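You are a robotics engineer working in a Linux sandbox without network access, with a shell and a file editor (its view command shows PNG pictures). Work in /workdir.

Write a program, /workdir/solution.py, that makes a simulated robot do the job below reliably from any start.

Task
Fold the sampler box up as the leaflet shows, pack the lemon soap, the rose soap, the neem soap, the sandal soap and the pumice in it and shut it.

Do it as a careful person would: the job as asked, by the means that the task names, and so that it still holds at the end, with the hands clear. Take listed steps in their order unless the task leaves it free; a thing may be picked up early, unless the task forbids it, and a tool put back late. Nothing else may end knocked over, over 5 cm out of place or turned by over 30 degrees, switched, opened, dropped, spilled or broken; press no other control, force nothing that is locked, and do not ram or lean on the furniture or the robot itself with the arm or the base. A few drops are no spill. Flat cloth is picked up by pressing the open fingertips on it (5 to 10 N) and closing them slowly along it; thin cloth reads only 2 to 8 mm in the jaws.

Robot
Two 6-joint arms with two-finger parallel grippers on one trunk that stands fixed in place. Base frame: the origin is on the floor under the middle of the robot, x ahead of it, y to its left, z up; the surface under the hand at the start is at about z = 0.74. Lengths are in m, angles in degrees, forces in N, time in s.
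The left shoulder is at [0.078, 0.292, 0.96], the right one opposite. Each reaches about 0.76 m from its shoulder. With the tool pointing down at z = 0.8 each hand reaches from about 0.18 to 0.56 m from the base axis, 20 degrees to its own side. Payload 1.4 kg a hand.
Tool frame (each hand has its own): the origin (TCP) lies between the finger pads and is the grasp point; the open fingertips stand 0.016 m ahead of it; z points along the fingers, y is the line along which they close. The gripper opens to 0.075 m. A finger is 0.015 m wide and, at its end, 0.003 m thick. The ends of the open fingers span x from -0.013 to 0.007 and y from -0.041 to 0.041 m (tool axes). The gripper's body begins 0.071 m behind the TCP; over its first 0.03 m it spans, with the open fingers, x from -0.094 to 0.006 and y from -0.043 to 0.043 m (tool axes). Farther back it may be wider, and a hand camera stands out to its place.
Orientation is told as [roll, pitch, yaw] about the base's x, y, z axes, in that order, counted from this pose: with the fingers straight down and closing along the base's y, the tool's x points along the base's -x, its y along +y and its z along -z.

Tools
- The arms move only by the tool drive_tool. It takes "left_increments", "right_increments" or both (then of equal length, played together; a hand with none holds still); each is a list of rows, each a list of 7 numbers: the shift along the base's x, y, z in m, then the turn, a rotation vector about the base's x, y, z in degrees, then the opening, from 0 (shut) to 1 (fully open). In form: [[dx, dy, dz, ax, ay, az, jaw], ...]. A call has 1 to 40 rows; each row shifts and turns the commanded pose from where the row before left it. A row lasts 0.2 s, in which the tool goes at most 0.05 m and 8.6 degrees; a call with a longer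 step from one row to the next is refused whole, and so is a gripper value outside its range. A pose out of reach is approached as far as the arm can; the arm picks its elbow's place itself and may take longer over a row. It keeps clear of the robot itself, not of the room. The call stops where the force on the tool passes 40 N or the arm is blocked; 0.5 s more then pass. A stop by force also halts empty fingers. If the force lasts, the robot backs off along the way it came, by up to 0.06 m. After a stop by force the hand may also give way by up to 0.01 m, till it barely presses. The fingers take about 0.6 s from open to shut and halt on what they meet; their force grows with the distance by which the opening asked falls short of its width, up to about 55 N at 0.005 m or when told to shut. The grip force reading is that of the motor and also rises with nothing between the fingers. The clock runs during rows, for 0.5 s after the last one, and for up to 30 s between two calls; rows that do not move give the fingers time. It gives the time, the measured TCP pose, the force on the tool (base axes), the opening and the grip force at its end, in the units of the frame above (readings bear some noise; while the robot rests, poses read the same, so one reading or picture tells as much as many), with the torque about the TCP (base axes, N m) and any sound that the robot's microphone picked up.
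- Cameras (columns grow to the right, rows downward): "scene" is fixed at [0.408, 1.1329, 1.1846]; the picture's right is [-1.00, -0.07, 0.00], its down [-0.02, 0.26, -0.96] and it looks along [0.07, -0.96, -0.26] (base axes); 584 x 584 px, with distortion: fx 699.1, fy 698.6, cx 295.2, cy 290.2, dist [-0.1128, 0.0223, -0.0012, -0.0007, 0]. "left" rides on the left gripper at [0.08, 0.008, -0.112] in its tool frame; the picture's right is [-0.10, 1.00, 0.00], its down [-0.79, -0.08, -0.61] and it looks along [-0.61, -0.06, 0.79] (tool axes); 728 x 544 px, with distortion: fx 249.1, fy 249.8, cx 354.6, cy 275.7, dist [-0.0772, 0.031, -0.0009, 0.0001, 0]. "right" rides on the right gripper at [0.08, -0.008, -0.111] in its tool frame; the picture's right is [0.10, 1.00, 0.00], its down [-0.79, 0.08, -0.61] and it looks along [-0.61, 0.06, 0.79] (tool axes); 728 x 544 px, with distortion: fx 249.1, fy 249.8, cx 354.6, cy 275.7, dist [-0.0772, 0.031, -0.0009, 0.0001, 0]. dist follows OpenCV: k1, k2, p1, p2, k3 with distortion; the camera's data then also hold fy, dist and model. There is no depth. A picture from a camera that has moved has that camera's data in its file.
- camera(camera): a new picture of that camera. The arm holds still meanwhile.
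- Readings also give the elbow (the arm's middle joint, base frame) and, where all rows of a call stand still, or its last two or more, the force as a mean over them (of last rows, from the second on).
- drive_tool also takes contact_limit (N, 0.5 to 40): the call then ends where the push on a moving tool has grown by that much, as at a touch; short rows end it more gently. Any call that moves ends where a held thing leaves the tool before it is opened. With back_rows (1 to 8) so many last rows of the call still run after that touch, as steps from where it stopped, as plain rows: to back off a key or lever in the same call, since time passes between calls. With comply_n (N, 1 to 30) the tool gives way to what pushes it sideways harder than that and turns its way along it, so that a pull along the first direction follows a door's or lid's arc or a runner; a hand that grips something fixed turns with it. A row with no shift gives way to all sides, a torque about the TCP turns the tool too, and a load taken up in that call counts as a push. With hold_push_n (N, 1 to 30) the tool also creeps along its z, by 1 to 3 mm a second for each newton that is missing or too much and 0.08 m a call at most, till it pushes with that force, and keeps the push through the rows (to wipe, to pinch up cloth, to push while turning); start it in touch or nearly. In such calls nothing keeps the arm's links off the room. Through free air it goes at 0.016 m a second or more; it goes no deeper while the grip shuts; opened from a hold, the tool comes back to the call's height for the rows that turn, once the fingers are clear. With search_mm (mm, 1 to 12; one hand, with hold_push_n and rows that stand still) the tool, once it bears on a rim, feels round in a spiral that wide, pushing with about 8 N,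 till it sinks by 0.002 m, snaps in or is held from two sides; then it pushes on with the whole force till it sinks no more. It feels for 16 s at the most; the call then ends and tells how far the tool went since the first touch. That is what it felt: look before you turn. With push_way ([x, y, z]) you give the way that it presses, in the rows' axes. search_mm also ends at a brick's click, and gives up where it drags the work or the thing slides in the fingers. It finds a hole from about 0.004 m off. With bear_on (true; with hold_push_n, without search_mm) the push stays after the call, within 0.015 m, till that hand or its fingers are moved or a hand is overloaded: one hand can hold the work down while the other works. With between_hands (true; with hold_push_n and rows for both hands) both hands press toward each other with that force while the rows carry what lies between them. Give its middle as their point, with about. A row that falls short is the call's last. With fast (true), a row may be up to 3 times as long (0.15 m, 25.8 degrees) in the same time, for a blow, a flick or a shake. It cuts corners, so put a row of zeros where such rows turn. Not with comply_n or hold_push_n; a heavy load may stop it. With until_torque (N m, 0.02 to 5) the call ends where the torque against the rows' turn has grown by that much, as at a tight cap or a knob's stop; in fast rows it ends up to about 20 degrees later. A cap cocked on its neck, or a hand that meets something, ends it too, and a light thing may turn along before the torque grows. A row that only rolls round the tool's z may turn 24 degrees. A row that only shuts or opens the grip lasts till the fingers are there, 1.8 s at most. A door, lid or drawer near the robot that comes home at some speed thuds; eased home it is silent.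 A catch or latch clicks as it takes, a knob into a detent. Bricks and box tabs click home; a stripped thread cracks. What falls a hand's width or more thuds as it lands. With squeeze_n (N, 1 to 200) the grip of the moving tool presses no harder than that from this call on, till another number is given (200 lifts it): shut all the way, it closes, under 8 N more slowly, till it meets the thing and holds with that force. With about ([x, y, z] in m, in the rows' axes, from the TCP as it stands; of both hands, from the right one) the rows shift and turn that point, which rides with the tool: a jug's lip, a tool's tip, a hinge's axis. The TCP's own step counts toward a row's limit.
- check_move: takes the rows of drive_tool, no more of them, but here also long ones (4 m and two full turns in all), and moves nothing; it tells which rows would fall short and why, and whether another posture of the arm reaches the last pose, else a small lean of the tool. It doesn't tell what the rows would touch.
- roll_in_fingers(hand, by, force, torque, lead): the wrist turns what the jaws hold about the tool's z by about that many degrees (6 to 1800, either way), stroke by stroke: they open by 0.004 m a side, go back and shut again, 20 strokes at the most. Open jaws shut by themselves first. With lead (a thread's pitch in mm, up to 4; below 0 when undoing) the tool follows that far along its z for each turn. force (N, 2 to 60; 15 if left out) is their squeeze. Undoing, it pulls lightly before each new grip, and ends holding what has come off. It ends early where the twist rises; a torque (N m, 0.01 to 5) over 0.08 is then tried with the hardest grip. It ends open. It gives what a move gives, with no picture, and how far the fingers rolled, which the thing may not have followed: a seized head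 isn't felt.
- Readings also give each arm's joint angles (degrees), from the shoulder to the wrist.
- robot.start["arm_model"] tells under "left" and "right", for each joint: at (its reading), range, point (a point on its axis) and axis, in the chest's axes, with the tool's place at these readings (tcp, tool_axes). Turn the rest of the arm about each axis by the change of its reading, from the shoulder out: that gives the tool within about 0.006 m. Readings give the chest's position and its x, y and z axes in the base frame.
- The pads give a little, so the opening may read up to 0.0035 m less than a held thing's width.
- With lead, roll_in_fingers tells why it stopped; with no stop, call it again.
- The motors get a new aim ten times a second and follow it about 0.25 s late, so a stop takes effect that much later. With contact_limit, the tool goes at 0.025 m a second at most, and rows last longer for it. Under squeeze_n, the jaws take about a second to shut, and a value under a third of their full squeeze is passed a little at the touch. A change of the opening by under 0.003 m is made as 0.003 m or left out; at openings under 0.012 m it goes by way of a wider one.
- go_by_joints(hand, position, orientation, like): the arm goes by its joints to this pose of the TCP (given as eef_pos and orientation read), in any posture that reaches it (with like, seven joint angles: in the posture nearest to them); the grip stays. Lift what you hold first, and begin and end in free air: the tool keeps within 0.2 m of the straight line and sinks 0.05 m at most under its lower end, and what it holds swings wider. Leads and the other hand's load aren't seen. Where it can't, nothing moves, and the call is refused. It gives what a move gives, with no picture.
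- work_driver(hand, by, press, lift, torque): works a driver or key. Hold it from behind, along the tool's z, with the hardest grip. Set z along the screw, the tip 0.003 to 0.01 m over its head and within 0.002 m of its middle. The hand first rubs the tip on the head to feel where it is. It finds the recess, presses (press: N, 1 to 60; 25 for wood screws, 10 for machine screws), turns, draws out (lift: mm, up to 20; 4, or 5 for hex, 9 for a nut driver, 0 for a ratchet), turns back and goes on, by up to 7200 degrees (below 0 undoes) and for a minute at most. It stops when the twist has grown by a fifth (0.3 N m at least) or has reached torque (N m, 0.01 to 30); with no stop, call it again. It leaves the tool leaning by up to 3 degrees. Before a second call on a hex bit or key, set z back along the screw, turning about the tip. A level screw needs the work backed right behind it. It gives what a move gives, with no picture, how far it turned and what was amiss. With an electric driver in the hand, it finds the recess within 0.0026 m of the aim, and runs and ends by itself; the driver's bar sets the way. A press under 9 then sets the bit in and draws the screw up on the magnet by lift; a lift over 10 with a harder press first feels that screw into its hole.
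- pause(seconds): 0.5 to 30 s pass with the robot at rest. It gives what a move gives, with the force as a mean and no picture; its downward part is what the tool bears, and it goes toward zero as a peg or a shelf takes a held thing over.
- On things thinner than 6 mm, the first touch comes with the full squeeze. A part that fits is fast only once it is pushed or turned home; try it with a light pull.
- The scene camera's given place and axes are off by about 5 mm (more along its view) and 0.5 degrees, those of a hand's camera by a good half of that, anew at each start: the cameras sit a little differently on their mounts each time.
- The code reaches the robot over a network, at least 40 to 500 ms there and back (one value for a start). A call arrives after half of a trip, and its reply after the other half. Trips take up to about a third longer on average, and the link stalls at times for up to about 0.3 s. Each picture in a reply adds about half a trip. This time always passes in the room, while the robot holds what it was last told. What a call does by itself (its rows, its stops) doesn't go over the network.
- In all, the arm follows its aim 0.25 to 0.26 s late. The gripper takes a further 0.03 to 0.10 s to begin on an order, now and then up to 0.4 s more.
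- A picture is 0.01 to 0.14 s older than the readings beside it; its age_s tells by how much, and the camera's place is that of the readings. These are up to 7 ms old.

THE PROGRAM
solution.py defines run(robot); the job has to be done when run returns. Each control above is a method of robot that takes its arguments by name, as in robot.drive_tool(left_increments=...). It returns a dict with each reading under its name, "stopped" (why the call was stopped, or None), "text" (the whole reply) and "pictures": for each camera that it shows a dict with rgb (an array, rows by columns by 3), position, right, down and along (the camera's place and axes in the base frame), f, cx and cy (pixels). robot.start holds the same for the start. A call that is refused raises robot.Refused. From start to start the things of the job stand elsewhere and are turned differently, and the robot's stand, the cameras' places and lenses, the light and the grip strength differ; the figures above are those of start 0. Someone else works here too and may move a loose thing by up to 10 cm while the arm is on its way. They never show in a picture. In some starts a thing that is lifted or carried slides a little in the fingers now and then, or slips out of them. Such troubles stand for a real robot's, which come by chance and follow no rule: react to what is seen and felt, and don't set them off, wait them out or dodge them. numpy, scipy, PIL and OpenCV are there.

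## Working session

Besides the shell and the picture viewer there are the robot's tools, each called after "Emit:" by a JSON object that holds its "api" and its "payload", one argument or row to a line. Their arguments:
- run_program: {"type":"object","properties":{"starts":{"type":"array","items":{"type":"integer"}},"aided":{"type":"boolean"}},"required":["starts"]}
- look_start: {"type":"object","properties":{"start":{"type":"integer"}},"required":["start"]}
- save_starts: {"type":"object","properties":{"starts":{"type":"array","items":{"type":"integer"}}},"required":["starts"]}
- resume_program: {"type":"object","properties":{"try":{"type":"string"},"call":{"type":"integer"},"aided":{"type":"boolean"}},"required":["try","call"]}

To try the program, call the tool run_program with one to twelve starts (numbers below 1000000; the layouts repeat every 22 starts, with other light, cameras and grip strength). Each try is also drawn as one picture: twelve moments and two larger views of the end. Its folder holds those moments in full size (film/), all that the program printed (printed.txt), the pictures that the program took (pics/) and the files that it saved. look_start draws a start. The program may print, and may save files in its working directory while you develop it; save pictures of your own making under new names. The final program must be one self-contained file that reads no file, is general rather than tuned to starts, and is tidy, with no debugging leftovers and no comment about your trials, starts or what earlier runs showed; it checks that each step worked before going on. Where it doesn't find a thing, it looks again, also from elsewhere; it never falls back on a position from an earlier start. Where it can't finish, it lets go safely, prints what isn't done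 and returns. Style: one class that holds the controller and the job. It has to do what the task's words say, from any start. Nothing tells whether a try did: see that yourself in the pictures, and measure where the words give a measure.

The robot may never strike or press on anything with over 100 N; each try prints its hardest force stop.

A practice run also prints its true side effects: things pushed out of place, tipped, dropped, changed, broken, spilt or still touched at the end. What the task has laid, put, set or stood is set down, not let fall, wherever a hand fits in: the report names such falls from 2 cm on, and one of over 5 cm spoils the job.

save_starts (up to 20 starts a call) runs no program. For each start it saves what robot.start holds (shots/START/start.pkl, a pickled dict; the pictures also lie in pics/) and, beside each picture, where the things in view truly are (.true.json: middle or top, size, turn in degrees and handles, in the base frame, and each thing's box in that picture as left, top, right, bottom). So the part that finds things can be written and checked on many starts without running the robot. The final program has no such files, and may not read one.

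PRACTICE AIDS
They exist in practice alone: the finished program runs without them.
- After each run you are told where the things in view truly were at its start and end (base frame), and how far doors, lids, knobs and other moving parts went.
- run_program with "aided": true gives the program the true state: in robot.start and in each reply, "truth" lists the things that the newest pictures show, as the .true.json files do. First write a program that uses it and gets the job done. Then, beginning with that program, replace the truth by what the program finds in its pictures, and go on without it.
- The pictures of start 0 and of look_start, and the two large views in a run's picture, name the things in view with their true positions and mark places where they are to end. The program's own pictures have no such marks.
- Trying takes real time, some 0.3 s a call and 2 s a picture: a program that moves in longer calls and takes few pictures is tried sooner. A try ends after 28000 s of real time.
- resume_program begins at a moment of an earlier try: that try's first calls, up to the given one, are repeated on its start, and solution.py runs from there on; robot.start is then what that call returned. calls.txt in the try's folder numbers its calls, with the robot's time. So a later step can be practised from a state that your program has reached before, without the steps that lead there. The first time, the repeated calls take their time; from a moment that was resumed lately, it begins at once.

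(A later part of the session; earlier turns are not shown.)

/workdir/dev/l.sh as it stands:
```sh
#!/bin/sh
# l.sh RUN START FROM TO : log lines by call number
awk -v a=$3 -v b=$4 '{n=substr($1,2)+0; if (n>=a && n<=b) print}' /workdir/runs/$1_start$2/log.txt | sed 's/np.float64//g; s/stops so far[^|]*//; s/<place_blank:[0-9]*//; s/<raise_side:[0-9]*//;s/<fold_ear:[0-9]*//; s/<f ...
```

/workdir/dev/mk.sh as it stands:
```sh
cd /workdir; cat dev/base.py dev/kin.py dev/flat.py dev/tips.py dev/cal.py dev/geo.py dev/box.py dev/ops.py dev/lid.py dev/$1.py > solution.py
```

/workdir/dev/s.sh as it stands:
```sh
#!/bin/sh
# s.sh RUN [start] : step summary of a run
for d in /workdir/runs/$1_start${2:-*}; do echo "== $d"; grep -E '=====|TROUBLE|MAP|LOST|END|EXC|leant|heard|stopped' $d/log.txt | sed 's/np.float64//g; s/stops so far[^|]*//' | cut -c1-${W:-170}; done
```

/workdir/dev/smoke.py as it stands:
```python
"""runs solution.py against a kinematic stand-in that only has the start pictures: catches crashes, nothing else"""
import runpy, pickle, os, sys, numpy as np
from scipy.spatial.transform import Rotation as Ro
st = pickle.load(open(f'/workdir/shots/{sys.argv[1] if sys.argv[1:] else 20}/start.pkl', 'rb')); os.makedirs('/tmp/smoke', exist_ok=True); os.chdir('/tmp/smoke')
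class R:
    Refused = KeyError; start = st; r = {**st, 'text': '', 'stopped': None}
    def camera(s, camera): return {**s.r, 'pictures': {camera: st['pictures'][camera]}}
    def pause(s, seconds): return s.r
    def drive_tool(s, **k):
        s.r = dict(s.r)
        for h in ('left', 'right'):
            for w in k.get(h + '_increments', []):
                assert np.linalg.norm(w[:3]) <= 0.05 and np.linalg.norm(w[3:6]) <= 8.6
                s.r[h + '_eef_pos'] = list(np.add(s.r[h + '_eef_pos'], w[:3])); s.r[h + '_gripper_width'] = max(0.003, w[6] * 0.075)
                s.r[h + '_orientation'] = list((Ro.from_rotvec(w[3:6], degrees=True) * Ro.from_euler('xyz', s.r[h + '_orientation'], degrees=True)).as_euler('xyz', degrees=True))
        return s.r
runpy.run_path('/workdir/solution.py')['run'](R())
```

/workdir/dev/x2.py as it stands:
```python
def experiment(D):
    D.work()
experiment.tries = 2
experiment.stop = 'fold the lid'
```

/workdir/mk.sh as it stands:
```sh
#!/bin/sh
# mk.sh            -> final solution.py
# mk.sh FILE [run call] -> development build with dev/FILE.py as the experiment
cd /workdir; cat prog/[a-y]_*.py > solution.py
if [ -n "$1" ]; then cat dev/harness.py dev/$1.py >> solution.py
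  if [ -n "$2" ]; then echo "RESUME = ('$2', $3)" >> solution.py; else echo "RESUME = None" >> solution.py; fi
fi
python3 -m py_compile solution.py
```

```bash
cd /workdir && printf 'def experiment(D):\n    D.work()\nexperiment.tries = 2\n' > dev/x2.py && sh mk.sh x2 && python3 dev/smoke.py 7 | tail -3; grep -c EXC /tmp/smoke/log.txt
```

```text
Trouble while trying to fold the left side up: the box does not slide to its place
Trouble while trying to fold the left side up: the box does not slide to its place
Not done: I could not fold the left side up, nor what comes after that.
0
```

Emit:
{"api": "run_program", "payload": {
  "starts": [7,12,2,5],
  "aided": true
}}

```text
start 7: the program ran to its end; ended at 433 s after 182 calls; force stops 0; side effects: none; picture: runs/085_start7/film.png
truly, at the start (base frame, m): sampler box middle [0.395, -0.022, 0.741], turned -103.0 degrees; lemon soap middle [0.366, 0.201, 0.749], turned -100.0 degrees; sampler box inside top [0.397, -0.022, 0.743], turned -103.0 degrees; rose soap middle [0.594, -0.285, 0.749], turned -19.0 degrees; neem soap middle [0.275, 0.199, 0.749], turned -76.0 degrees; sandal soap middle [0.308, -0.264, 0.749], turned -116.0 degrees; pumice middle [0.59, 0.183, 0.749], turned -101.0 degrees; sampler box right front ear middle [0.283, -0.104, 0.741], turned to -0.0 degrees (shut 90.0, open 0.0); sampler box right side middle [0.371, -0.125, 0.741], turned to -0.0 degrees (shut 90.0, open 0.0); sampler box left front ear middle [0.332, 0.102, 0.741], turned to -0.0 degrees (shut 90.0, open 0.0); sampler box front wall middle [0.308, -0.001, 0.741], turned to -0.0 degrees (shut 90.0, open 0.0); sampler box left side middle [0.42, 0.082, 0.741], turned to -0.0 degrees (shut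 90.0, open 0.0); sampler box wall top middle [0.281, 0.005, 0.741], turned to -0.0 degrees (shut 90.0, open 0.0); sampler box inner wall middle [0.254, 0.012, 0.741], turned to 0.0 degrees (shut 90.0, open 0.0); sampler box right back ear middle [0.457, -0.145, 0.741], turned to 0.0 degrees (shut 90.0, open 0.0); sampler box back wall middle [0.482, -0.042, 0.741], turned to -0.0 degrees (shut 90.0, open 0.0)
truly, at the end (base frame, m): sampler box middle [0.357, -0.106, 0.742], turned -81.0 degrees; lemon soap middle [0.366, 0.201, 0.749], turned -100.0 degrees; sampler box inside top [0.358, -0.106, 0.743], turned -81.0 degrees; rose soap middle [0.594, -0.285, 0.749], turned -19.0 degrees; neem soap middle [0.275, 0.199, 0.749], turned -76.0 degrees; sandal soap middle [0.308, -0.264, 0.749], turned -116.0 degrees; pumice middle [0.59, 0.183, 0.749], turned -101.0 degrees; sampler box right front ear middle [0.287, -0.215, 0.766], turned to -33.0 degrees (shut 90.0, open 0.0); red tray middle [0.352, -0.53, 0.754], turned -90.0 degrees; sampler box right side middle [0.369, -0.186, 0.766], turned to 91.7 degrees (shut 90.0, open 0.0); sampler box left side middle [0.344, -0.027, 0.766], turned to 91.9 degrees (shut 90.0, open 0.0); sampler box left front ear middle [0.258, -0.049, 0.766], turned to 17.6 degrees (shut 90.0, open 0.0); bristle head middle [0.515, -0.475, 0.758], turned -90.0 degrees; sampler box left back ear middle [0.408, -0.044, 0.765], turned to 92.3 degrees (shut 90.0, open 0.0); sampler box wall top middle [0.241, -0.124, 0.742], turned to 0.2 degrees (shut 90.0, open 0.0); sampler box right back ear middle [0.426, -0.149, 0.765], turned to 89.0 degrees (shut 90.0, open 0.0)
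truly, parts that move: sampler box right front ear turns from 90 (shut) to 0 (open) degrees: -0 at the start, -61.8 to -0 on the way, -33 at the end; sampler box right side turns from 90 (shut) to 0 (open) degrees: -0 at the start, -0 to 155.6 on the way, 91.7 at the end; sampler box left front ear turns from 90 (shut) to 0 (open) degrees: -0 at the start, -58.7 to 37.4 on the way, 17.6 at the end; sampler box front wall turns from 90 (shut) to 0 (open) degrees: -0 at the start, -0 to 0.3 on the way, 0.2 at the end; sampler box left side turns from 90 (shut) to 0 (open) degrees: -0 at the start, -0 to 154.8 on the way, 91.9 at the end; sampler box wall top turns from 90 (shut) to 0 (open) degrees: -0 at the start, -0 to 0.3 on the way, 0.2 at the end; sampler box inner wall turns from 90 (shut) to 0 (open) degrees: 0 at the start, -0.1 to 0 on the way, -0.1 at the end; sampler box right back ear turns from 90 (shut) to 0 (open) degrees: 0 at the start, -60 to 152.9 on the way, 89 at the end
Not done: I could not fold a left ear in, nor what comes after that.

start 12: the program ran to its end; ended at 256 s after 106 calls; force stops 0; side effects: none; picture: runs/085_start12/film.png
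truly, at the start (base frame, m): sampler box middle [0.403, -0.018, 0.741], turned -102.0 degrees; lemon soap middle [0.341, 0.193, 0.749], turned 100.0 degrees; sampler box inside top [0.405, -0.018, 0.743], turned -102.0 degrees; rose soap middle [0.663, -0.262, 0.749], turned 171.0 degrees; neem soap middle [0.545, 0.215, 0.749], turned 34.0 degrees; sandal soap middle [0.393, -0.246, 0.749], turned 97.0 degrees; pumice middle [0.464, 0.2, 0.749], turned -48.0 degrees; red tray middle [0.402, -0.48, 0.754], turned -90.0 degrees; bristle head middle [0.565, -0.425, 0.758], turned -90.0 degrees; drip dish middle [0.575, -0.53, 0.756], turned -90.0 degrees; sampler box right front ear middle [0.293, -0.103, 0.741], turned to -0.0 degrees (shut 90.0, open 0.0); sampler box left front ear middle [0.336, 0.105, 0.741], turned to -0.0 degrees (shut 90.0, open 0.0); sampler box right side middle [0.382, -0.121, 0.741], turned to -0.0 degrees (shut 90.0, open 0.0)
truly, at the end (base frame, m): sampler box middle [0.379, -0.048, 0.742], turned -92.0 degrees; lemon soap middle [0.341, 0.193, 0.749], turned 100.0 degrees; sampler box inside top [0.38, -0.048, 0.743], turned -92.0 degrees; rose soap middle [0.663, -0.262, 0.749], turned 171.0 degrees; neem soap middle [0.545, 0.215, 0.749], turned 34.0 degrees; sandal soap middle [0.393, -0.246, 0.749], turned 97.0 degrees; pumice middle [0.464, 0.2, 0.749], turned -48.0 degrees; sampler box right front ear middle [0.289, -0.141, 0.767], turned to -32.7 degrees (shut 90.0, open 0.0); sampler box left front ear middle [0.294, 0.049, 0.766], turned to -21.9 degrees (shut 90.0, open 0.0); red tray middle [0.402, -0.48, 0.754], turned -90.0 degrees; sampler box right side middle [0.375, -0.128, 0.766], turned to 91.9 degrees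 (shut 90.0, open 0.0); sampler box left side middle [0.382, 0.034, 0.766], turned to 89.4 degrees (shut 90.0, open 0.0); sampler box right back ear middle [0.459, -0.147, 0.766], turned to -32.0 degrees (shut 90.0, open 0.0); sampler box left back ear middle [0.466, 0.016, 0.766], turned to 30.2 degrees (shut 90.0, open 0.0); sampler box wall top middle [0.261, -0.043, 0.742], turned to 0.4 degrees (shut 90.0, open 0.0); sampler box front wall middle [0.289, -0.044, 0.742], turned to 0.0 degrees (shut 90.0, open 0.0)
truly, parts that move: sampler box right front ear turns from 90 (shut) to 0 (open) degrees: -0 at the start, -61.9 to -0 on the way, -32.7 at the end; sampler box left front ear turns from 90 (shut) to 0 (open) degrees: -0 at the start, -46.3 to -0 on the way, -21.9 at the end; sampler box right side turns from 90 (shut) to 0 (open) degrees: -0 at the start, -0 to 155.7 on the way, 91.9 at the end; sampler box left side turns from 90 (shut) to 0 (open) degrees: -0 at the start, -0 to 151.2 on the way, 89.4 at the end; sampler box inner wall turns from 90 (shut) to 0 (open) degrees: -0 at the start, -0 to -0 on the way, -0 at the end; sampler box wall top turns from 90 (shut) to 0 (open) degrees: -0 at the start, -0 to 0.4 on the way, 0.4 at the end; sampler box front wall turns from 90 (shut) to 0 (open) degrees: -0 at the start, -0 to -0 on the way, 0 at the end; sampler box left back ear turns from 90 (shut) to 0 (open) degrees: 0 at the start, -46.2 to 30.2 on the way, 30.2 at the end
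Trouble while trying to fold a left ear in: a hand could not reach its place
Trouble while trying to fold a left ear in: a place is out of reach
Not done: I could not fold a left ear in, nor what comes after that.

start 2: the program ran to its end; ended at 529 s after 257 calls; force stops 0; side effects: none; picture: runs/085_start2/film.png
truly, at the start (base frame, m): sampler box middle [0.464, -0.068, 0.741], turned 84.0 degrees; lemon soap middle [0.292, 0.175, 0.749], turned -82.0 degrees; sampler box inside top [0.462, -0.067, 0.743], turned 84.0 degrees; rose soap middle [0.388, -0.307, 0.749], turned 58.0 degrees; neem soap middle [0.218, 0.152, 0.749], turned 132.0 degrees; sandal soap middle [0.287, -0.242, 0.749], turned -108.0 degrees; pumice middle [0.385, 0.175, 0.749], turned 57.0 degrees; sampler box right lid wing middle [0.299, 0.047, 0.741], turned to 0.0 degrees (shut 90.0, open 0.0); sampler box right back ear middle [0.388, 0.048, 0.741], turned to 0.0 degrees (shut 90.0, open 0.0); sampler box lid middle [0.292, -0.048, 0.741], turned to -0.0 degrees (shut 90.0, open 0.0); sampler box back wall middle [0.375, -0.058, 0.741], turned to -0.0 degrees (shut 90.0, open 0.0); sampler box left lid wing middle [0.278, -0.143, 0.741], turned to 0.0 degrees (shut 90.0, open 0.0); sampler box right side middle [0.476, 0.038, 0.741], turned to -0.0 degrees (shut 90.0, open 0.0); sampler box lid flap middle [0.213, -0.04, 0.741], turned to 0.0 degrees (shut 90.0, open 0.0); sampler box left back ear middle [0.364, -0.163, 0.741], turned to 0.0 degrees (shut 90.0, open 0.0); sampler box left side middle [0.452, -0.173, 0.741], turned to -0.0 degrees (shut 90.0, open 0.0)
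truly, at the end (base frame, m): sampler box middle [0.389, -0.036, 0.742], turned -104.0 degrees; lemon soap middle [0.292, 0.175, 0.749], turned -82.0 degrees; sampler box inside top [0.391, -0.036, 0.743], turned -104.0 degrees; rose soap middle [0.402, -0.35, 0.749], turned 0.0 degrees; neem soap middle [0.218, 0.152, 0.749], turned 132.0 degrees; sandal soap middle [0.28, -0.321, 0.749], turned -90.0 degrees; pumice middle [0.385, 0.207, 0.749], turned 0.0 degrees; red tray middle [0.302, -0.53, 0.754], turned -90.0 degrees; sampler box left front ear middle [0.321, 0.062, 0.766], turned to 8.9 degrees (shut 90.0, open 0.0); bristle head middle [0.465, -0.475, 0.758], turned -90.0 degrees; sampler box right front ear middle [0.283, -0.11, 0.767], turned to -36.2 degrees (shut 90.0, open 0.0); sampler box left side middle [0.41, 0.044, 0.766], turned to 88.6 degrees (shut 90.0, open 0.0); sampler box right side middle [0.37, -0.114, 0.766], turned to 92.0 degrees (shut 90.0, open 0.0); drain grid middle [0.535, -0.395, 0.748], turned -90.0 degrees; sampler box inner wall middle [0.249, 0.0, 0.743], turned to -0.0 degrees (shut 90.0, open 0.0); sampler box wall top middle [0.276, -0.007, 0.742], turned to 0.3 degrees (shut 90.0, open 0.0)
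truly, parts that move: sampler box right lid wing turns from 90 (shut) to 0 (open) degrees: 0 at the start, 0 to 0.2 on the way, 0.2 at the end; sampler box right back ear turns from 90 (shut) to 0 (open) degrees: 0 at the start, -59.6 to 153.6 on the way, 88.9 at the end; sampler box lid turns from 90 (shut) to 0 (open) degrees: -0 at the start, -0 to 2.9 on the way, 0 at the end; sampler box back wall turns from 90 (shut) to 0 (open) degrees: -0 at the start, -4 to 0.1 on the way, -0.1 at the end; sampler box left lid wing turns from 90 (shut) to 0 (open) degrees: 0 at the start, 0 to 0.1 on the way, 0.1 at the end; sampler box right side turns from 90 (shut) to 0 (open) degrees: -0 at the start, -0 to 156.8 on the way, 92 at the end; sampler box lid flap turns from 90 (shut) to 0 (open) degrees: 0 at the start, 0 to 0 on the way, 0 at the end; sampler box left back ear turns from 90 (shut) to 0 (open) degrees: 0 at the start, -39.7 to 154.8 on the way, 91.2 at the end
Trouble while trying to make room: stopped in row 2 (right hand): the held thing left the tool; the commanded pose is now the measured one
Not done: I could not fold a left ear in, nor what comes after that.

start 5: the program ran to its end; ended at 734 s after 282 calls; force stops 1, the hardest at 47 N; side effects: none; picture: runs/085_start5/film.png
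truly, at the start (base frame, m): sampler box middle [0.314, -0.045, 0.741], turned -85.0 degrees; lemon soap middle [0.5, 0.256, 0.749], turned -23.0 degrees; sampler box inside top [0.315, -0.044, 0.743], turned -85.0 degrees; rose soap middle [0.33, -0.234, 0.749], turned -56.0 degrees; neem soap middle [0.275, 0.206, 0.749], turned -58.0 degrees; sandal soap middle [0.568, -0.26, 0.749], turned -25.0 degrees; pumice middle [0.38, 0.165, 0.749], turned -73.0 degrees; sampler box right back ear middle [0.411, -0.143, 0.741], turned to 0.0 degrees (shut 90.0, open 0.0); sampler box left side middle [0.305, 0.061, 0.741], turned to -0.0 degrees (shut 90.0, open 0.0); sampler box right side middle [0.322, -0.15, 0.741], turned to -0.0 degrees (shut 90.0, open 0.0); sampler box left back ear middle [0.393, 0.068, 0.741], turned to 0.0 degrees (shut 90.0, open 0.0); sampler box left front ear middle [0.215, 0.054, 0.741], turned to -0.0 degrees (shut 90.0, open 0.0); sampler box right lid wing middle [0.497, -0.125, 0.741], turned to 0.0 degrees (shut 90.0, open 0.0); sampler box back wall middle [0.403, -0.037, 0.741], turned to -0.0 degrees (shut 90.0, open 0.0); sampler box right front ear middle [0.232, -0.158, 0.741], turned to -0.0 degrees (shut 90.0, open 0.0); sampler box left lid wing middle [0.481, 0.065, 0.741], turned to 0.0 degrees (shut 90.0, open 0.0)
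truly, at the end (base frame, m): sampler box middle [0.385, -0.038, 0.742], turned -92.0 degrees; lemon soap middle [0.5, 0.256, 0.749], turned -23.0 degrees; sampler box inside top [0.386, -0.038, 0.743], turned -92.0 degrees; rose soap middle [0.33, -0.234, 0.749], turned -56.0 degrees; neem soap middle [0.275, 0.206, 0.749], turned -58.0 degrees; sandal soap middle [0.568, -0.26, 0.749], turned -25.0 degrees; pumice middle [0.38, 0.165, 0.749], turned -73.0 degrees; red tray middle [0.302, -0.48, 0.754], turned -90.0 degrees; bristle head middle [0.465, -0.425, 0.758], turned -90.0 degrees; sampler box left side middle [0.388, 0.045, 0.766], turned to 87.3 degrees (shut 90.0, open 0.0); sampler box right side middle [0.382, -0.119, 0.766], turned to 90.9 degrees (shut 90.0, open 0.0); sampler box left front ear middle [0.325, 0.018, 0.767], turned to 88.4 degrees (shut 90.0, open 0.0); sampler box right front ear middle [0.322, -0.088, 0.766], turned to 90.6 degrees (shut 90.0, open 0.0); drain grid middle [0.535, -0.345, 0.748], turned -90.0 degrees; sampler box inner wall middle [0.286, -0.034, 0.784], turned to 1.2 degrees (shut 90.0, open 0.0); sampler box wall top middle [0.275, -0.034, 0.759], turned to 96.3 degrees (shut 90.0, open 0.0)
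truly, parts that move: sampler box right back ear turns from 90 (shut) to 0 (open) degrees: 0 at the start, -57.7 to 152.5 on the way, 88.1 at the end; sampler box left side turns from 90 (shut) to 0 (open) degrees: -0 at the start, -0 to 153 on the way, 87.3 at the end; sampler box right side turns from 90 (shut) to 0 (open) degrees: -0 at the start, -0 to 154.4 on the way, 90.9 at the end; sampler box left back ear turns from 90 (shut) to 0 (open) degrees: 0 at the start, -52.6 to 152.6 on the way, 88.4 at the end; sampler box left front ear turns from 90 (shut) to 0 (open) degrees: -0 at the start, -52.7 to 150.6 on the way, 88.4 at the end; sampler box right lid wing turns from 90 (shut) to 0 (open) degrees: 0 at the start, 0 to 0.2 on the way, 0.2 at the end; sampler box back wall turns from 90 (shut) to 0 (open) degrees: -0 at the start, -0.8 to 1.1 on the way, 1.1 at the end; sampler box right front ear turns from 90 (shut) to 0 (open) degrees: -0 at the start, -57.8 to 153 on the way, 90.6 at the end
Trouble while trying to lock the front wall: stopped in row 24 (left hand): the force on the tool passed its limit at 47 N (the readings are from after the stop); the commanded pose is now the measured one
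Not done: I could not lock the front wall, nor what comes after that.
```

```bash
cd /workdir; W=150 dev/s.sh 085; W=150 X='park\|inspect:4\|approach:2' dev/l.sh 085 7 138 182
```

```text
== /workdir/runs/085_start12
#0 t0 ===== find the box [403,-18,-12 e-3,+18,+12.0]
#27 t40 MAP near 261 left 305 y -45.0 [(367.78161581896615), 398, 378] [] 5
#27 t40 ===== fold the left side up [403,-18,-12 e-2,+3,+0.3]
#59 t132 ===== fold the right side up [377,-48,-3 e+0,+3,+0.4] sl89 fl-22 bl-22
#81 t199 ===== fold a left ear in [378,-48,-3 e-2,+2,+0.6] sl89 fl-22 bl-22 sr92 fr-33 br-32
#89 t220 TROUBLE RuntimeError('a hand could not reach its place')
#97 t237 ===== fold a left ear in [378,-48,-3 e-1,+2,+0.4] sl90 fl-22 bl30 sr92 fr-33 br-32
#102 t248 TROUBLE RuntimeError('a place is out of reach')
#106 t256 END [379,-48,-2 e-2,+2,-0.5] sl89 fl-22 bl30 sr92 fr-33 br-32
== /workdir/runs/085_start2
#0 t0 ===== find the box [464,-68,174 e-64,+68,-174.0]
#27 t31 MAP near 163 left 253 y -75.0 [358, 378, 368] ['rose soap', 'sandal soap', 'pumice'] 5
#27 t31 ===== make room [464,-68,174 e-1,+4,-0.3]
#33 t42 pick:17<shift_soap:9 r@48,252,36 w24.7 F1,-1,-1 [464,-68,174] !stopped in row 2 (right hand): the held thing left the tool; the commanded pose
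#33 t42 TROUBLE RuntimeError('stopped in row 2 (right hand): the held thing left the tool; the commanded pose is now the measured one')
#34 t44 let_go:6 r@48,252,18 w0.0 F-1,1,2 [464,-68,174] !stopped in row 1 (right hand): the force on the tool changed by as much as was asked; the com
#37 t52 ===== make room [464,-68,174 e-2,+1,-0.4]
#49 t69 ===== make room [464,-68,174 e-2,+2,-0.4]
#61 t89 ===== make room [464,-68,174 e-2,+4,-0.4]
#73 t106 ===== fold the left side up [464,-68,174 e-2,+3,-0.4]
#146 t266 ===== fold the right side up [363,-71,6 e-0,+2,+0.1] sl88 fl-18 bl-18
#175 t338 ===== fold a left ear in [361,-76,1 e-2,+3,+0.3] sl88 fl-18 bl-18 sr93 fr-36 br-33
#194 t379 ===== fold a right ear in [361,-75,1 e-1,+1,+0.6] sl88 fl-18 bl91 sr93 fr-36 br-33
#216 t427 ===== fold a left ear in [361,-75,2 e-1,+3,-0.2] sl88 fl-18 bl91 sr92(95) fr-36 br89
#236 t476 ===== fold a left ear in [364,-70,0 e-2,+1,+0.2] sl89 fl5 bl91 sr92 fr-36 br89
#257 t529 END [389,-36,-14 e-2,+2,-0.2] sl89 fl9 bl91~ sr92 fr-36 br89~
== /workdir/runs/085_start5
#0 t0 ===== find the box [314,-45,5 e+86,+45,-5.0]
#27 t43 MAP near 159 left 305 y -35.0 [358, 378, 376] [] 5
#27 t43 ===== fold the left side up [314,-45,5 e-4,+5,-0.2]
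#60 t146 ===== fold the right side up [352,-39,-1 e-5,+4,-0.3] sl90 fl-27 bl-27
#89 t229 ===== fold a left ear in [360,-43,0 e-5,+4,-0.3] sl90 fl-26 bl-27 sr91 fr-30 br-30
#108 t280 ===== fold a right ear in [361,-43,-1 e-4,+4,+0.7] sl91 fl-26 bl89 sr91 fr-30 br-30
#127 t332 ===== fold a left ear in [361,-44,0 e-5,+4,-0.4] sl91 fl-26 bl89 sr92 fr-30 br88
#146 t387 ===== fold a left ear in [366,-50,2 e-4,+4,+0.2] sl91 fl45 bl89 sr91 fr-30 br88
#165 t434 ===== fold a right ear in [365,-53,3 e-4,+5,+0.2] sl89 fl88 bl89 sr91 fr-30 br88
#184 t489 ===== fold a right ear in [369,-52,3 e-5,+4,-0.2] sl89 fl88 bl88 sr92 fr57 br88
#206 t544 ===== crease the front wall [368,-51,2 e-3,+4,+0.5] sl89 fl88 bl88 sr91 fr91 br88
#219 t579 ===== lock the front wall [380,-39,0 e-3,+4,-0.1] F22 sl89 fl88 bl88 sr91 fr90 br88
#232 t616 lock_front:35 l@-53,39,51 w32.6 F-1,3,16 [384,-38,-2] F79 T95 I9 sl90 fl89 sr91 fr90 br88 !| stopped in row 24 (left hand): the force on the
#232 t616 TROUBLE RuntimeError('stopped in row 24 (left hand): the force on the tool passed its limit at 47 N (the readings are from after the stop); 
#246 t649 ===== lock the front wall [384,-38,-2 e-3,+4,+0.4] F49 T54(80?) I1(99?) sl90 fl88 bl88 sr91 fr90 br88
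#282 t734 END [385,-38,-2 e-3,+4,+0.0] F17~(14) T96(80?) I1(99?) sl87 fl88 bl88~ sr91 fr91 br88~
== /workdir/runs/085_start7
#0 t0 ===== find the box [395,-22,-13 e+5,+22,+13.0]
#27 t36 MAP near 216 left 259 y -65.0 [358, 398, 378] [] 5
#27 t36 ===== fold the left side up [395,-22,-13 e+4,+7,+0.3]
#59 t127 ===== fold the right side up [358,-70,-3 e+5,+6,+0.7] sl91 fl-30 bl-30
#81 t192 ===== fold a left ear in [359,-72,-3 e+4,+6,+0.8] sl91 fl-30 bl-30 sr92 fr-33 br-32
#100 t237 ===== fold a right ear in [359,-72,-3 e+4,+5,+0.4] sl92 fl-30 bl92 sr92 fr-33 br-32
#119 t283 ===== fold a left ear in [360,-72,-3 e+4,+5,+0.6] sl92 fl-30 bl92 sr92 fr-33 br89
#147 t351 ===== fold a left ear in [365,-98,7 e+4,+6,+0.6] sl92 fl15 bl92 sr92 fr-33 br89
#182 t433 END [357,-106,9 e+4,+6,+0.3] sl92 fl18 bl92 sr92 fr-33 br89
#138 inspect:5 LOOK left ok 280/293 s47 0.2s [365,-98,7 e+3,+7,+0.5] sl92 fl15(90?) bl92 sr92 fr-33 br89
#141 inspect:5 LOOK right ok 268/287 s6 0.6s [365,-98,7 e+4,+6,+0.5] sl92 fl15(90?) bl92 sr92 fr-33 br89
#144 inspect:5 LOOK left ok 240/253 s3 0.3s [365,-98,7 e+4,+6,+0.6] sl92 fl15(90?) bl92 sr92 fr-33 br89
#147 inspect:5 LOOK right ok 249/271 s5 0.4s [365,-98,7 e+4,+6,+0.6] sl92 fl15 bl92 sr92 fr-33 br89
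#147 ===== fold a left ear in [365,-98,7 e+4,+6,+0.6] sl92 fl15 bl92 sr92 fr-33 br89
#150 approach:4<grip_side:4 LOOK left ok 185/229 s6 0.1s [365,-98,7 e+5,+6,+0.6] sl92 fl15 bl92 sr92 fr-33~ br89
#151 grip_side:5 l@0,80,25 w34.7 F-0,2,2 [365,-98,7] sl92 fl15 bl92 sr92 br89 
#152 pinch:1<grip_side:6 l@0,80,25 w2.1 F0,0,2 [365,-100,7] sl90 fl15 bl92 sr92 br89 
#153 grip_side:10 l@0,75,25 w2.1 F1,-2,3 [352,-81,0] sl89 fl15 bl92 sr92 br89 
#154 unpinch:3 l@6,74,79 w32.1 F2,-2,-1 [352,-80,0] sl89 fl15 bl92 sr92 br89 
#155 place_blank:12 LOOK left ok 172/186 s17 0.1s [352,-80,0 e+7,+7,+0.3] sl89(94) fl15 bl92 sr92 fr-33~ br89
#158 approach:4<hold_down:4 LOOK right ok 211/220 s6 0.1s [352,-80,0 e+6,+6,+0.1] sl89(94) fl15~ bl92 sr92 fr-33~ br89
#159 hold_down:5 r@140,-54,8 w0.0 F0,-1,0 [352,-80,0] sl89 bl92 sr92 br89 
#160 hold_down:11 r@137,-54,3 w0.0 F-2,-2,18 [352,-80,0] sl89 bl92 sr92 br89 
#162 approach:4 LOOK left ok 218/235 s4 0.1s [352,-80,0 e+6,+5,+0.1] sl89(94) fl15 bl92 sr92 fr-33~ br89
#163 fold_ear:25 l@-79,123,18 w0.0 F1,0,1 [352,-80,0] sl89 fl15 br89 
#164 fold_ear:26 l@-104,87,16 w0.0 F-1,-0,-0 [344,-102,9] sl92 fl20 br89 
#165 fold_ear:26 l@-85,89,39 w47.9 F-8,4,2 [352,-95,6] sl92 fl37 br89 
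#166 fold_ear:27 l@-71,86,40 w28.2 F-7,3,2 [361,-92,4] sl92 fl22 br89 
#167 fold_ear:29 l@-65,86,39 w15.0 F-4,-0,3 [364,-88,2] sl92 fl23 br89 
#168 fold_ear:30 [365,-88,2] sl92 fl23 br89 
#169 fold_ear:31 l@-78,76,40 w50.0 F-1,6,9 [363,-105,8] sl92 fl17 br89 
#170 fold_ear:32 l@-62,56,78 w50.5 F-0,1,-0 [362,-108,9] sl92 fl18 bl92 br89 
#171 unhold:2 r@148,-52,6 w0.0 F1,0,2 [358,-106,9] sl92 fl18 sr92 br89 
#172 unhold:3 r@144,-99,88 w0.0 F0,2,-0 [357,-106,9] sl92 fl18 bl92 sr92 br89 
#175 inspect:5 LOOK left ok 283/298 s46 0.2s [357,-106,9 e+4,+6,+0.2] sl92 fl18(90?) bl92 sr92 fr-33 br89
#178 inspect:5 LOOK right ok 266/295 s3 0.3s [357,-106,9 e+4,+6,+0.3] sl92 fl18(37?) bl92 sr92 fr-33 br89
#181 inspect:5 LOOK left ok 277/289 s10 0.1s [357,-106,9 e+4,+6,+0.3] sl92 fl18 bl92 sr92 fr-33 br89
#182 END [357,-106,9 e+4,+6,+0.3] sl92 fl18 bl92 sr92 fr-33 br89
```

```bash
cd /workdir && W=175 X='park\|inspect:4\|approach:2' dev/l.sh 085 5 219 272; echo; W=175 X='park\|inspect:4\|approach:2' dev/l.sh 083 10 208 232
```

```text
#219 inspect:5<crease_front:10 LOOK left ok 295/315 s1 0.2s [380,-39,0 e-3,+4,-0.1] F22 sl89 fl88 bl88 sr91 fr90 br88
#219 ===== lock the front wall [380,-39,0 e-3,+4,-0.1] F22 sl89 fl88 bl88 sr91 fr90 br88
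#222 approach:4<grip_side:4 LOOK right ok 199/225 s2 0.1s [380,-39,0 e-3,+4,-0.1] F22 sl89 fl88 bl88 sr91 fr90 br88
#223 grip_side:5<lock_front:24 r@12,-81,25 w34.0 F0,0,2 [380,-39,0] F22 sl89 fl88 bl88 sr91 fr90 br88 
#224 pinch:1<grip_side:6 r@12,-82,25 w2.2 F-0,-0,1 [381,-39,-1] F22 sl89 fl88 bl88 sr91 fr90 br88 
#225 grip_side:10<lock_front:24 r@12,-82,25 w2.2 F-2,-1,0 [382,-39,-1] F22 sl89 fl88 bl88 sr91 fr90 br88 
#226 lock_front:25 r@14,-82,23 w2.2 F-2,-2,14 [382,-39,-1] F22 sl89 fl88 bl88 sr91 fr90 br88 
#228 approach:4<lock_front:28 LOOK left ok 198/213 s11 0.1s [382,-39,-1 e-3,+4,+0.6] F22 sl89~ fl88 bl88 sr91 fr90 br88
#229 lock_front:31 l@-170,38,17 w0.0 F-1,-1,1 [382,-39,-1] F17 fl88 bl88 sr91 fr90 br88 
#230 lock_front:32 l@-65,39,94 w0.0 F-1,-1,-1 [383,-38,-1] F85 T6 I6 sl89 fl89 sr91 fr90 br88 
#231 lock_front:33 l@-40,39,58 w32.6 F-1,1,3 [384,-38,-2] F90 T74 I12 sl89 fl90 bl88 sr91 fr90 br88 
#232 lock_front:35 l@-53,39,51 w32.6 F-1,3,16 [384,-38,-2] F79 T95 I9 sl90 fl89 sr91 fr90 br88 !| stopped in row 24 (left hand): the force on the tool passed its limit at 47 N
#232 TROUBLE RuntimeError('stopped in row 24 (left hand): the force on the tool passed its limit at 47 N (the readings are from after the stop); the commanded pose is now the 
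#233 unpinch:3<let_go:10 l@-58,64,93 w44.0 F-1,1,-1 [384,-38,-2] F49 T54 sl90 fl88 sr91 fr90 br88 !
#234 unpinch:3<let_go:10 r@10,-79,89 w25.2 F-1,-1,-0 [384,-38,-2] F49 T54 sl90 fl88 bl88 sr91 fr90 br88 !
#237 inspect:5 LOOK right ok 214/240 s2 0.2s [384,-38,-2 e-3,+5,+0.3] F49(90?) T54(80?) I1(99?) sl90 fl88 bl88 sr91 fr90 br88
#240 inspect:5 LOOK left ok 232/235 s3 0.2s [384,-38,-2 e-3,+4,+0.5] F49(90?) T54(80?) I1(99?) sl90 fl88 bl88 sr91 fr90 br88
#243 inspect:5 LOOK right ok 220/260 s7 0.5s [384,-38,-2 e-3,+4,+0.4] F49 T54(80?) I1(99?) sl90 fl88 bl88 sr91 fr90 br88
#246 inspect:5 LOOK left ok 227/262 s2 1.0s [384,-38,-2 e-3,+4,+0.4] F49 T54(80?) I1(99?) sl90 fl88 bl88 sr91 fr90 br88
#246 ===== lock the front wall [384,-38,-2 e-3,+4,+0.4] F49 T54(80?) I1(99?) sl90 fl88 bl88 sr91 fr90 br88
#249 approach:4<grip_side:4 LOOK right ok 268/285 s6 0.5s [384,-38,-2 e-3,+4,+0.4] F49 T54(44) I1(133) sl90~ fl88 bl88 sr91 fr90 br88
#250 grip_side:5<lock_front:24 r@4,-80,36 w34.0 F1,-0,0 [384,-38,-2] F49 T54 fl88 bl88 sr91 fr90 br88 !
#251 pinch:1<grip_side:6 r@3,-81,36 w2.2 F1,1,1 [386,-36,-3] F49 T54 fl88 bl88 sr90 fr90 br88 !
#252 grip_side:10<lock_front:24 r@4,-80,36 w2.2 F-1,0,-0 [385,-37,-2] F49 T54 fl88 bl88 sr90 fr90 br88 !
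#253 lock_front:25 r@5,-81,34 w2.2 F-2,0,10 [384,-37,-2] F49 T54 fl88 bl88 sr90 fr90 br88 !
#255 approach:4<lock_front:28 LOOK left ok 235/243 s12 0.2s [384,-38,-2 e-2,+4,+0.4] F49 T54(42) I1(18) sl90~ fl88 bl88 sr91 fr90 br88
#256 lock_front:31 l@-151,41,47 w0.0 F-1,-0,1 [384,-38,-2] F49 T54 fl88 bl88 sr91 fr90 br88 !
#257 lock_front:32 l@-66,41,88 w0.0 F-0,0,-1 [384,-38,-2] F64 T58 sl90 fl88 sr91 fr90 br88 !
#258 lock_front:33 l@-44,41,52 w31.8 F-1,1,11 [384,-38,-2] F73 T94 I13 sl90 fl89 bl88 sr91 fr90 br88 !
#259 lock_front:35 l@-73,43,12 w32.6 F-4,3,21 [385,-38,-2] T150 I4 sl92 fl92 sr91 fr92 br88 !
#260 lock_front:40 l@-74,42,12 w31.8 F-2,4,26 [385,-38,-2] T152 I2 sl92 fl92 sr91 fr92 br88 !
#261 lock_front:40 l@-74,43,12 w31.8 F-2,3,20 [385,-38,-2] T153 sl92 fl92 sr91 fr92 br88 !
#262 lock_front:40 l@-74,42,13 w27.4 F-2,4,25 [385,-38,-2] F-2 T161 I-7 sl92 fl90 sr91 fr91 br88 !
#263 lock_front:41 l@-79,45,8 w27.0 F-1,4,32 [385,-38,-2] F-2 T161 I-7 sl91 fl90 sr91 fr91 br88 !
#264 lock_front:43 l@-78,45,8 w27.4 F0,5,32 [385,-38,-2] F-2 T161 I-7 sl91 fl90 sr91 fr91 br88 !
#265 lock_front:43 l@-78,45,7 w28.9 F-1,5,35 [385,-38,-2] T161 I-6 sl91 fl93 sr91 fr93 br88 !
#266 lock_front:43 l@-77,45,6 w30.0 F-1,5,33 [385,-38,-2] T160 I-4 sl92 fl95 sr91 fr95 br88 !
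#267 lock_front:43 l@-76,45,6 w30.7 F-1,5,34 [385,-38,-2] T160 I-2 sl92 fl96 sr91 fr96 br88 !
#268 lock_front:46 l@-63,40,83 w30.3 F-0,1,-1 [385,-38,-2 t1] F17 T97 sl87 fl88 sr91 fr91 br88 !
#269 unpinch:3<lock_front:47 r@4,-79,99 w32.2 F-1,-1,-1 [385,-38,-2] F17 T96 sl87 fl88 bl88 sr91 fr91 br88 !
#272 inspect:5<lock_front:54 LOOK left ok 255/278 s10 0.2s [385,-38,-2 e-3,+4,+0.2] F17 T96(80?) I1(99?) sl87 fl88 bl88 sr91 fr91 br88

#208 inspect:5<crease_front:10 LOOK right ok 265/308 s1 0.3s [401,27,0 e-2,+0,-0.0] F21 sl88(81) fl91 bl90 sr84 fr92 br89
#208 ===== lock the front wall [401,27,0 e-2,+0,-0.0] F21 sl88(81) fl91 bl90 sr84 fr92 br89
#211 approach:4<grip_side:4 LOOK left ok 248/250 s2 0.4s [401,27,0 e-3,+1,-0.0] F21 sl88 fl91 bl90 sr84 fr92 br89
#212 grip_side:5<lock_front:24 l@14,83,27 w34.2 F2,-0,-1 [401,27,0] F21 sl88 fl91 bl90 fr92 br89 
#213 pinch:1<grip_side:6 l@15,83,26 w2.1 F-1,1,0 [401,27,0] F21 sl90 fl91 bl90 fr92 br89 
#214 grip_side:10<lock_front:24 l@15,84,26 w2.1 F-2,1,1 [402,27,0] F21 sl89 fl91 bl90 fr92 br89 
#215 lock_front:25 l@17,84,24 w2.1 F2,0,12 [402,27,0] F21 sl90 fl91 bl90 fr92 br89 
#217 approach:4<lock_front:28 LOOK right ok 174/198 s8 0.1s [402,27,0 e-3,+0,-0.1] F21 sl90 fl91 bl90 sr84~ fr92 br89
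#218 lock_front:31 r@-170,-36,18 w0.0 F-1,-0,1 [402,27,0] F21 sl90 fl91 bl90 fr92 br89 
#219 lock_front:32 r@-68,-37,94 w0.0 F-2,0,-0 [402,27,0] F83 T7 I6 sl90 fl91 bl90 sr84 fr92 
#220 lock_front:33 r@-42,-36,57 w32.1 F-1,-1,4 [403,26,1] F91 T73 I12 sl90 fl94 bl90 sr87 fr97 br89 
#221 lock_front:35 r@-52,-33,17 w30.0 F0,0,5 [403,26,1] F89 T97 I53 sl90 fl90 bl90 sr90 fr90 br89 
#222 lock_front:40 r@-55,-33,15 w23.1 F1,-1,5 [403,26,1] F89 T96 I63 sl90 fl90 bl90 sr90 fr90 
#223 lock_front:40 r@-59,-34,15 w10.5 F-2,-1,3 [403,26,1] F90 T69 I108 sl90 fl90 bl90 sr90 fr90 
#224 lock_front:40 r@-60,-35,15 w8.4 F-1,-0,4 [403,26,1] F90 T71 I110 sl90 fl90 bl90 sr90 fr90 
#225 lock_front:41 r@-62,-36,13 w8.4 F2,1,19 [403,26,1] F90 T71 I109 sl90 fl90 bl90 sr90 fr90 
#226 lock_front:43 r@-62,-35,13 w9.0 F-0,-0,19 [403,26,1] F90 T72 I108 sl90 fl90 bl90 sr90 fr90 
#227 lock_front:43 r@-62,-35,11 w9.3 F-0,-2,16 [403,27,1] F90 T81 I99 sl90 fl90 bl90 sr90 fr90 !heard: click, click
#228 lock_front:46 r@-64,-36,92 w30.0 F1,-0,-2 [403,27,1] F90 T81 I98 sl90 fl90 bl90 sr90 fr90 
#229 unpinch:3<lock_front:47 l@27,82,80 w32.1 F-2,1,-0 [403,27,1] F90 T81 I98 sl90 fl90 bl90 sr90 fr90 
#232 inspect:5<lock_front:54 LOOK right ok 293/296 s5 0.1s [403,27,1 e-3,+1,-0.3]
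#232 END [403,27,1 e-3,+1,-0.3]
```

```bash
cd /workdir && grep -E '^#(232|233|250) ' runs/085_start5/log.txt | cut -c1-600; grep -E '^#(89) ' runs/085_start12/log.txt | cut -c1-600; grep -E '^#(3[0-7]) ' runs/085_start2/log.txt | cut -c1-400; grep -n "stop" runs/085_start5/calls.txt | head -5; sed -n 1,3p runs/085_start5/calls.txt | cut -c1-300
```

```text
#232 t616 lock_front:35 l@-53,39,51 w32.6 F-1,3,16 [384,-38,-2] F79 T95 I9 sl90 fl89 sr91 fr90 br88 !stops so far: 1, the hardest at 47 N | stopped in row 24 (left hand): the force on the tool passed its limit at 47 N (the readings are from after the stop); the commanded pose is now the measured one
#232 t616 TROUBLE RuntimeError('stopped in row 24 (left hand): the force on the tool passed its limit at 47 N (the readings are from after the stop); the commanded pose is now the measured one')
#233 t619 unpinch:3<let_go:10 l@-58,64,93 w44.0 F-1,1,-1 [384,-38,-2] F49 T54 sl90 fl88 sr91 fr90 br88 !stops so far: 1, the hardest at 47 N
#250 t661 grip_side:5<lock_front:24 r@4,-80,36 w34.0 F1,-0,0 [384,-38,-2] F49 T54 fl88 bl88 sr91 fr90 br88 !stops so far: 1, the hardest at 47 N
#89 t220 fold_ear:26 l@98,114,35 w58.4 F1,-0,1 [378,-48,-3] sl87 bl30 sr92 fr-33 !left hand out of reach, approached as far as the arm can: row 37 (row 37: joint 4 at its end (1 is at the shoulder); short by 0.006 m and 0.0 degrees)
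#89 t220 TROUBLE RuntimeError('a hand could not reach its place')
#30 t38 pick:11<shift_soap:9 r@49,251,27 w49.7 F0,-1,1 [464,-68,174] 
#31 t39 pick:12<shift_soap:9 r@48,251,5 w49.7 F1,1,0 [464,-68,174] 
#32 t41 pick:13<shift_soap:9 r@47,252,4 w33.5 F-0,-0,0 [464,-68,174] 
#33 t42 pick:17<shift_soap:9 r@48,252,36 w24.7 F1,-1,-1 [464,-68,174] !stopped in row 2 (right hand): the held thing left the tool; the commanded pose is now the measured one
#33 t42 TROUBLE RuntimeError('stopped in row 2 (right hand): the held thing left the tool; the commanded pose is now the measured one')
#34 t44 let_go:6 r@48,252,18 w0.0 F-1,1,2 [464,-68,174] !stopped in row 1 (right hand): the force on the tool changed by as much as was asked; the commanded pose now lies on the row's line, as far along as the tool got
#35 t46 unpinch:3<let_go:10 r@50,256,73 w12.0 F0,-1,-0 [464,-68,174] 
#36 t52 inspect:4 r@-2,-30,109 w74.9 F2,1,1 [464,-68,174] 
#37 t52 inspect:5 LOOK right ok 221/224 s2 0.1s [464,-68,174 e-2,+1,-0.4]
#37 t52 ===== make room [464,-68,174 e-2,+1,-0.4]
1 0.3 s camera
2 1.2 s camera
3 2.0 s camera
```

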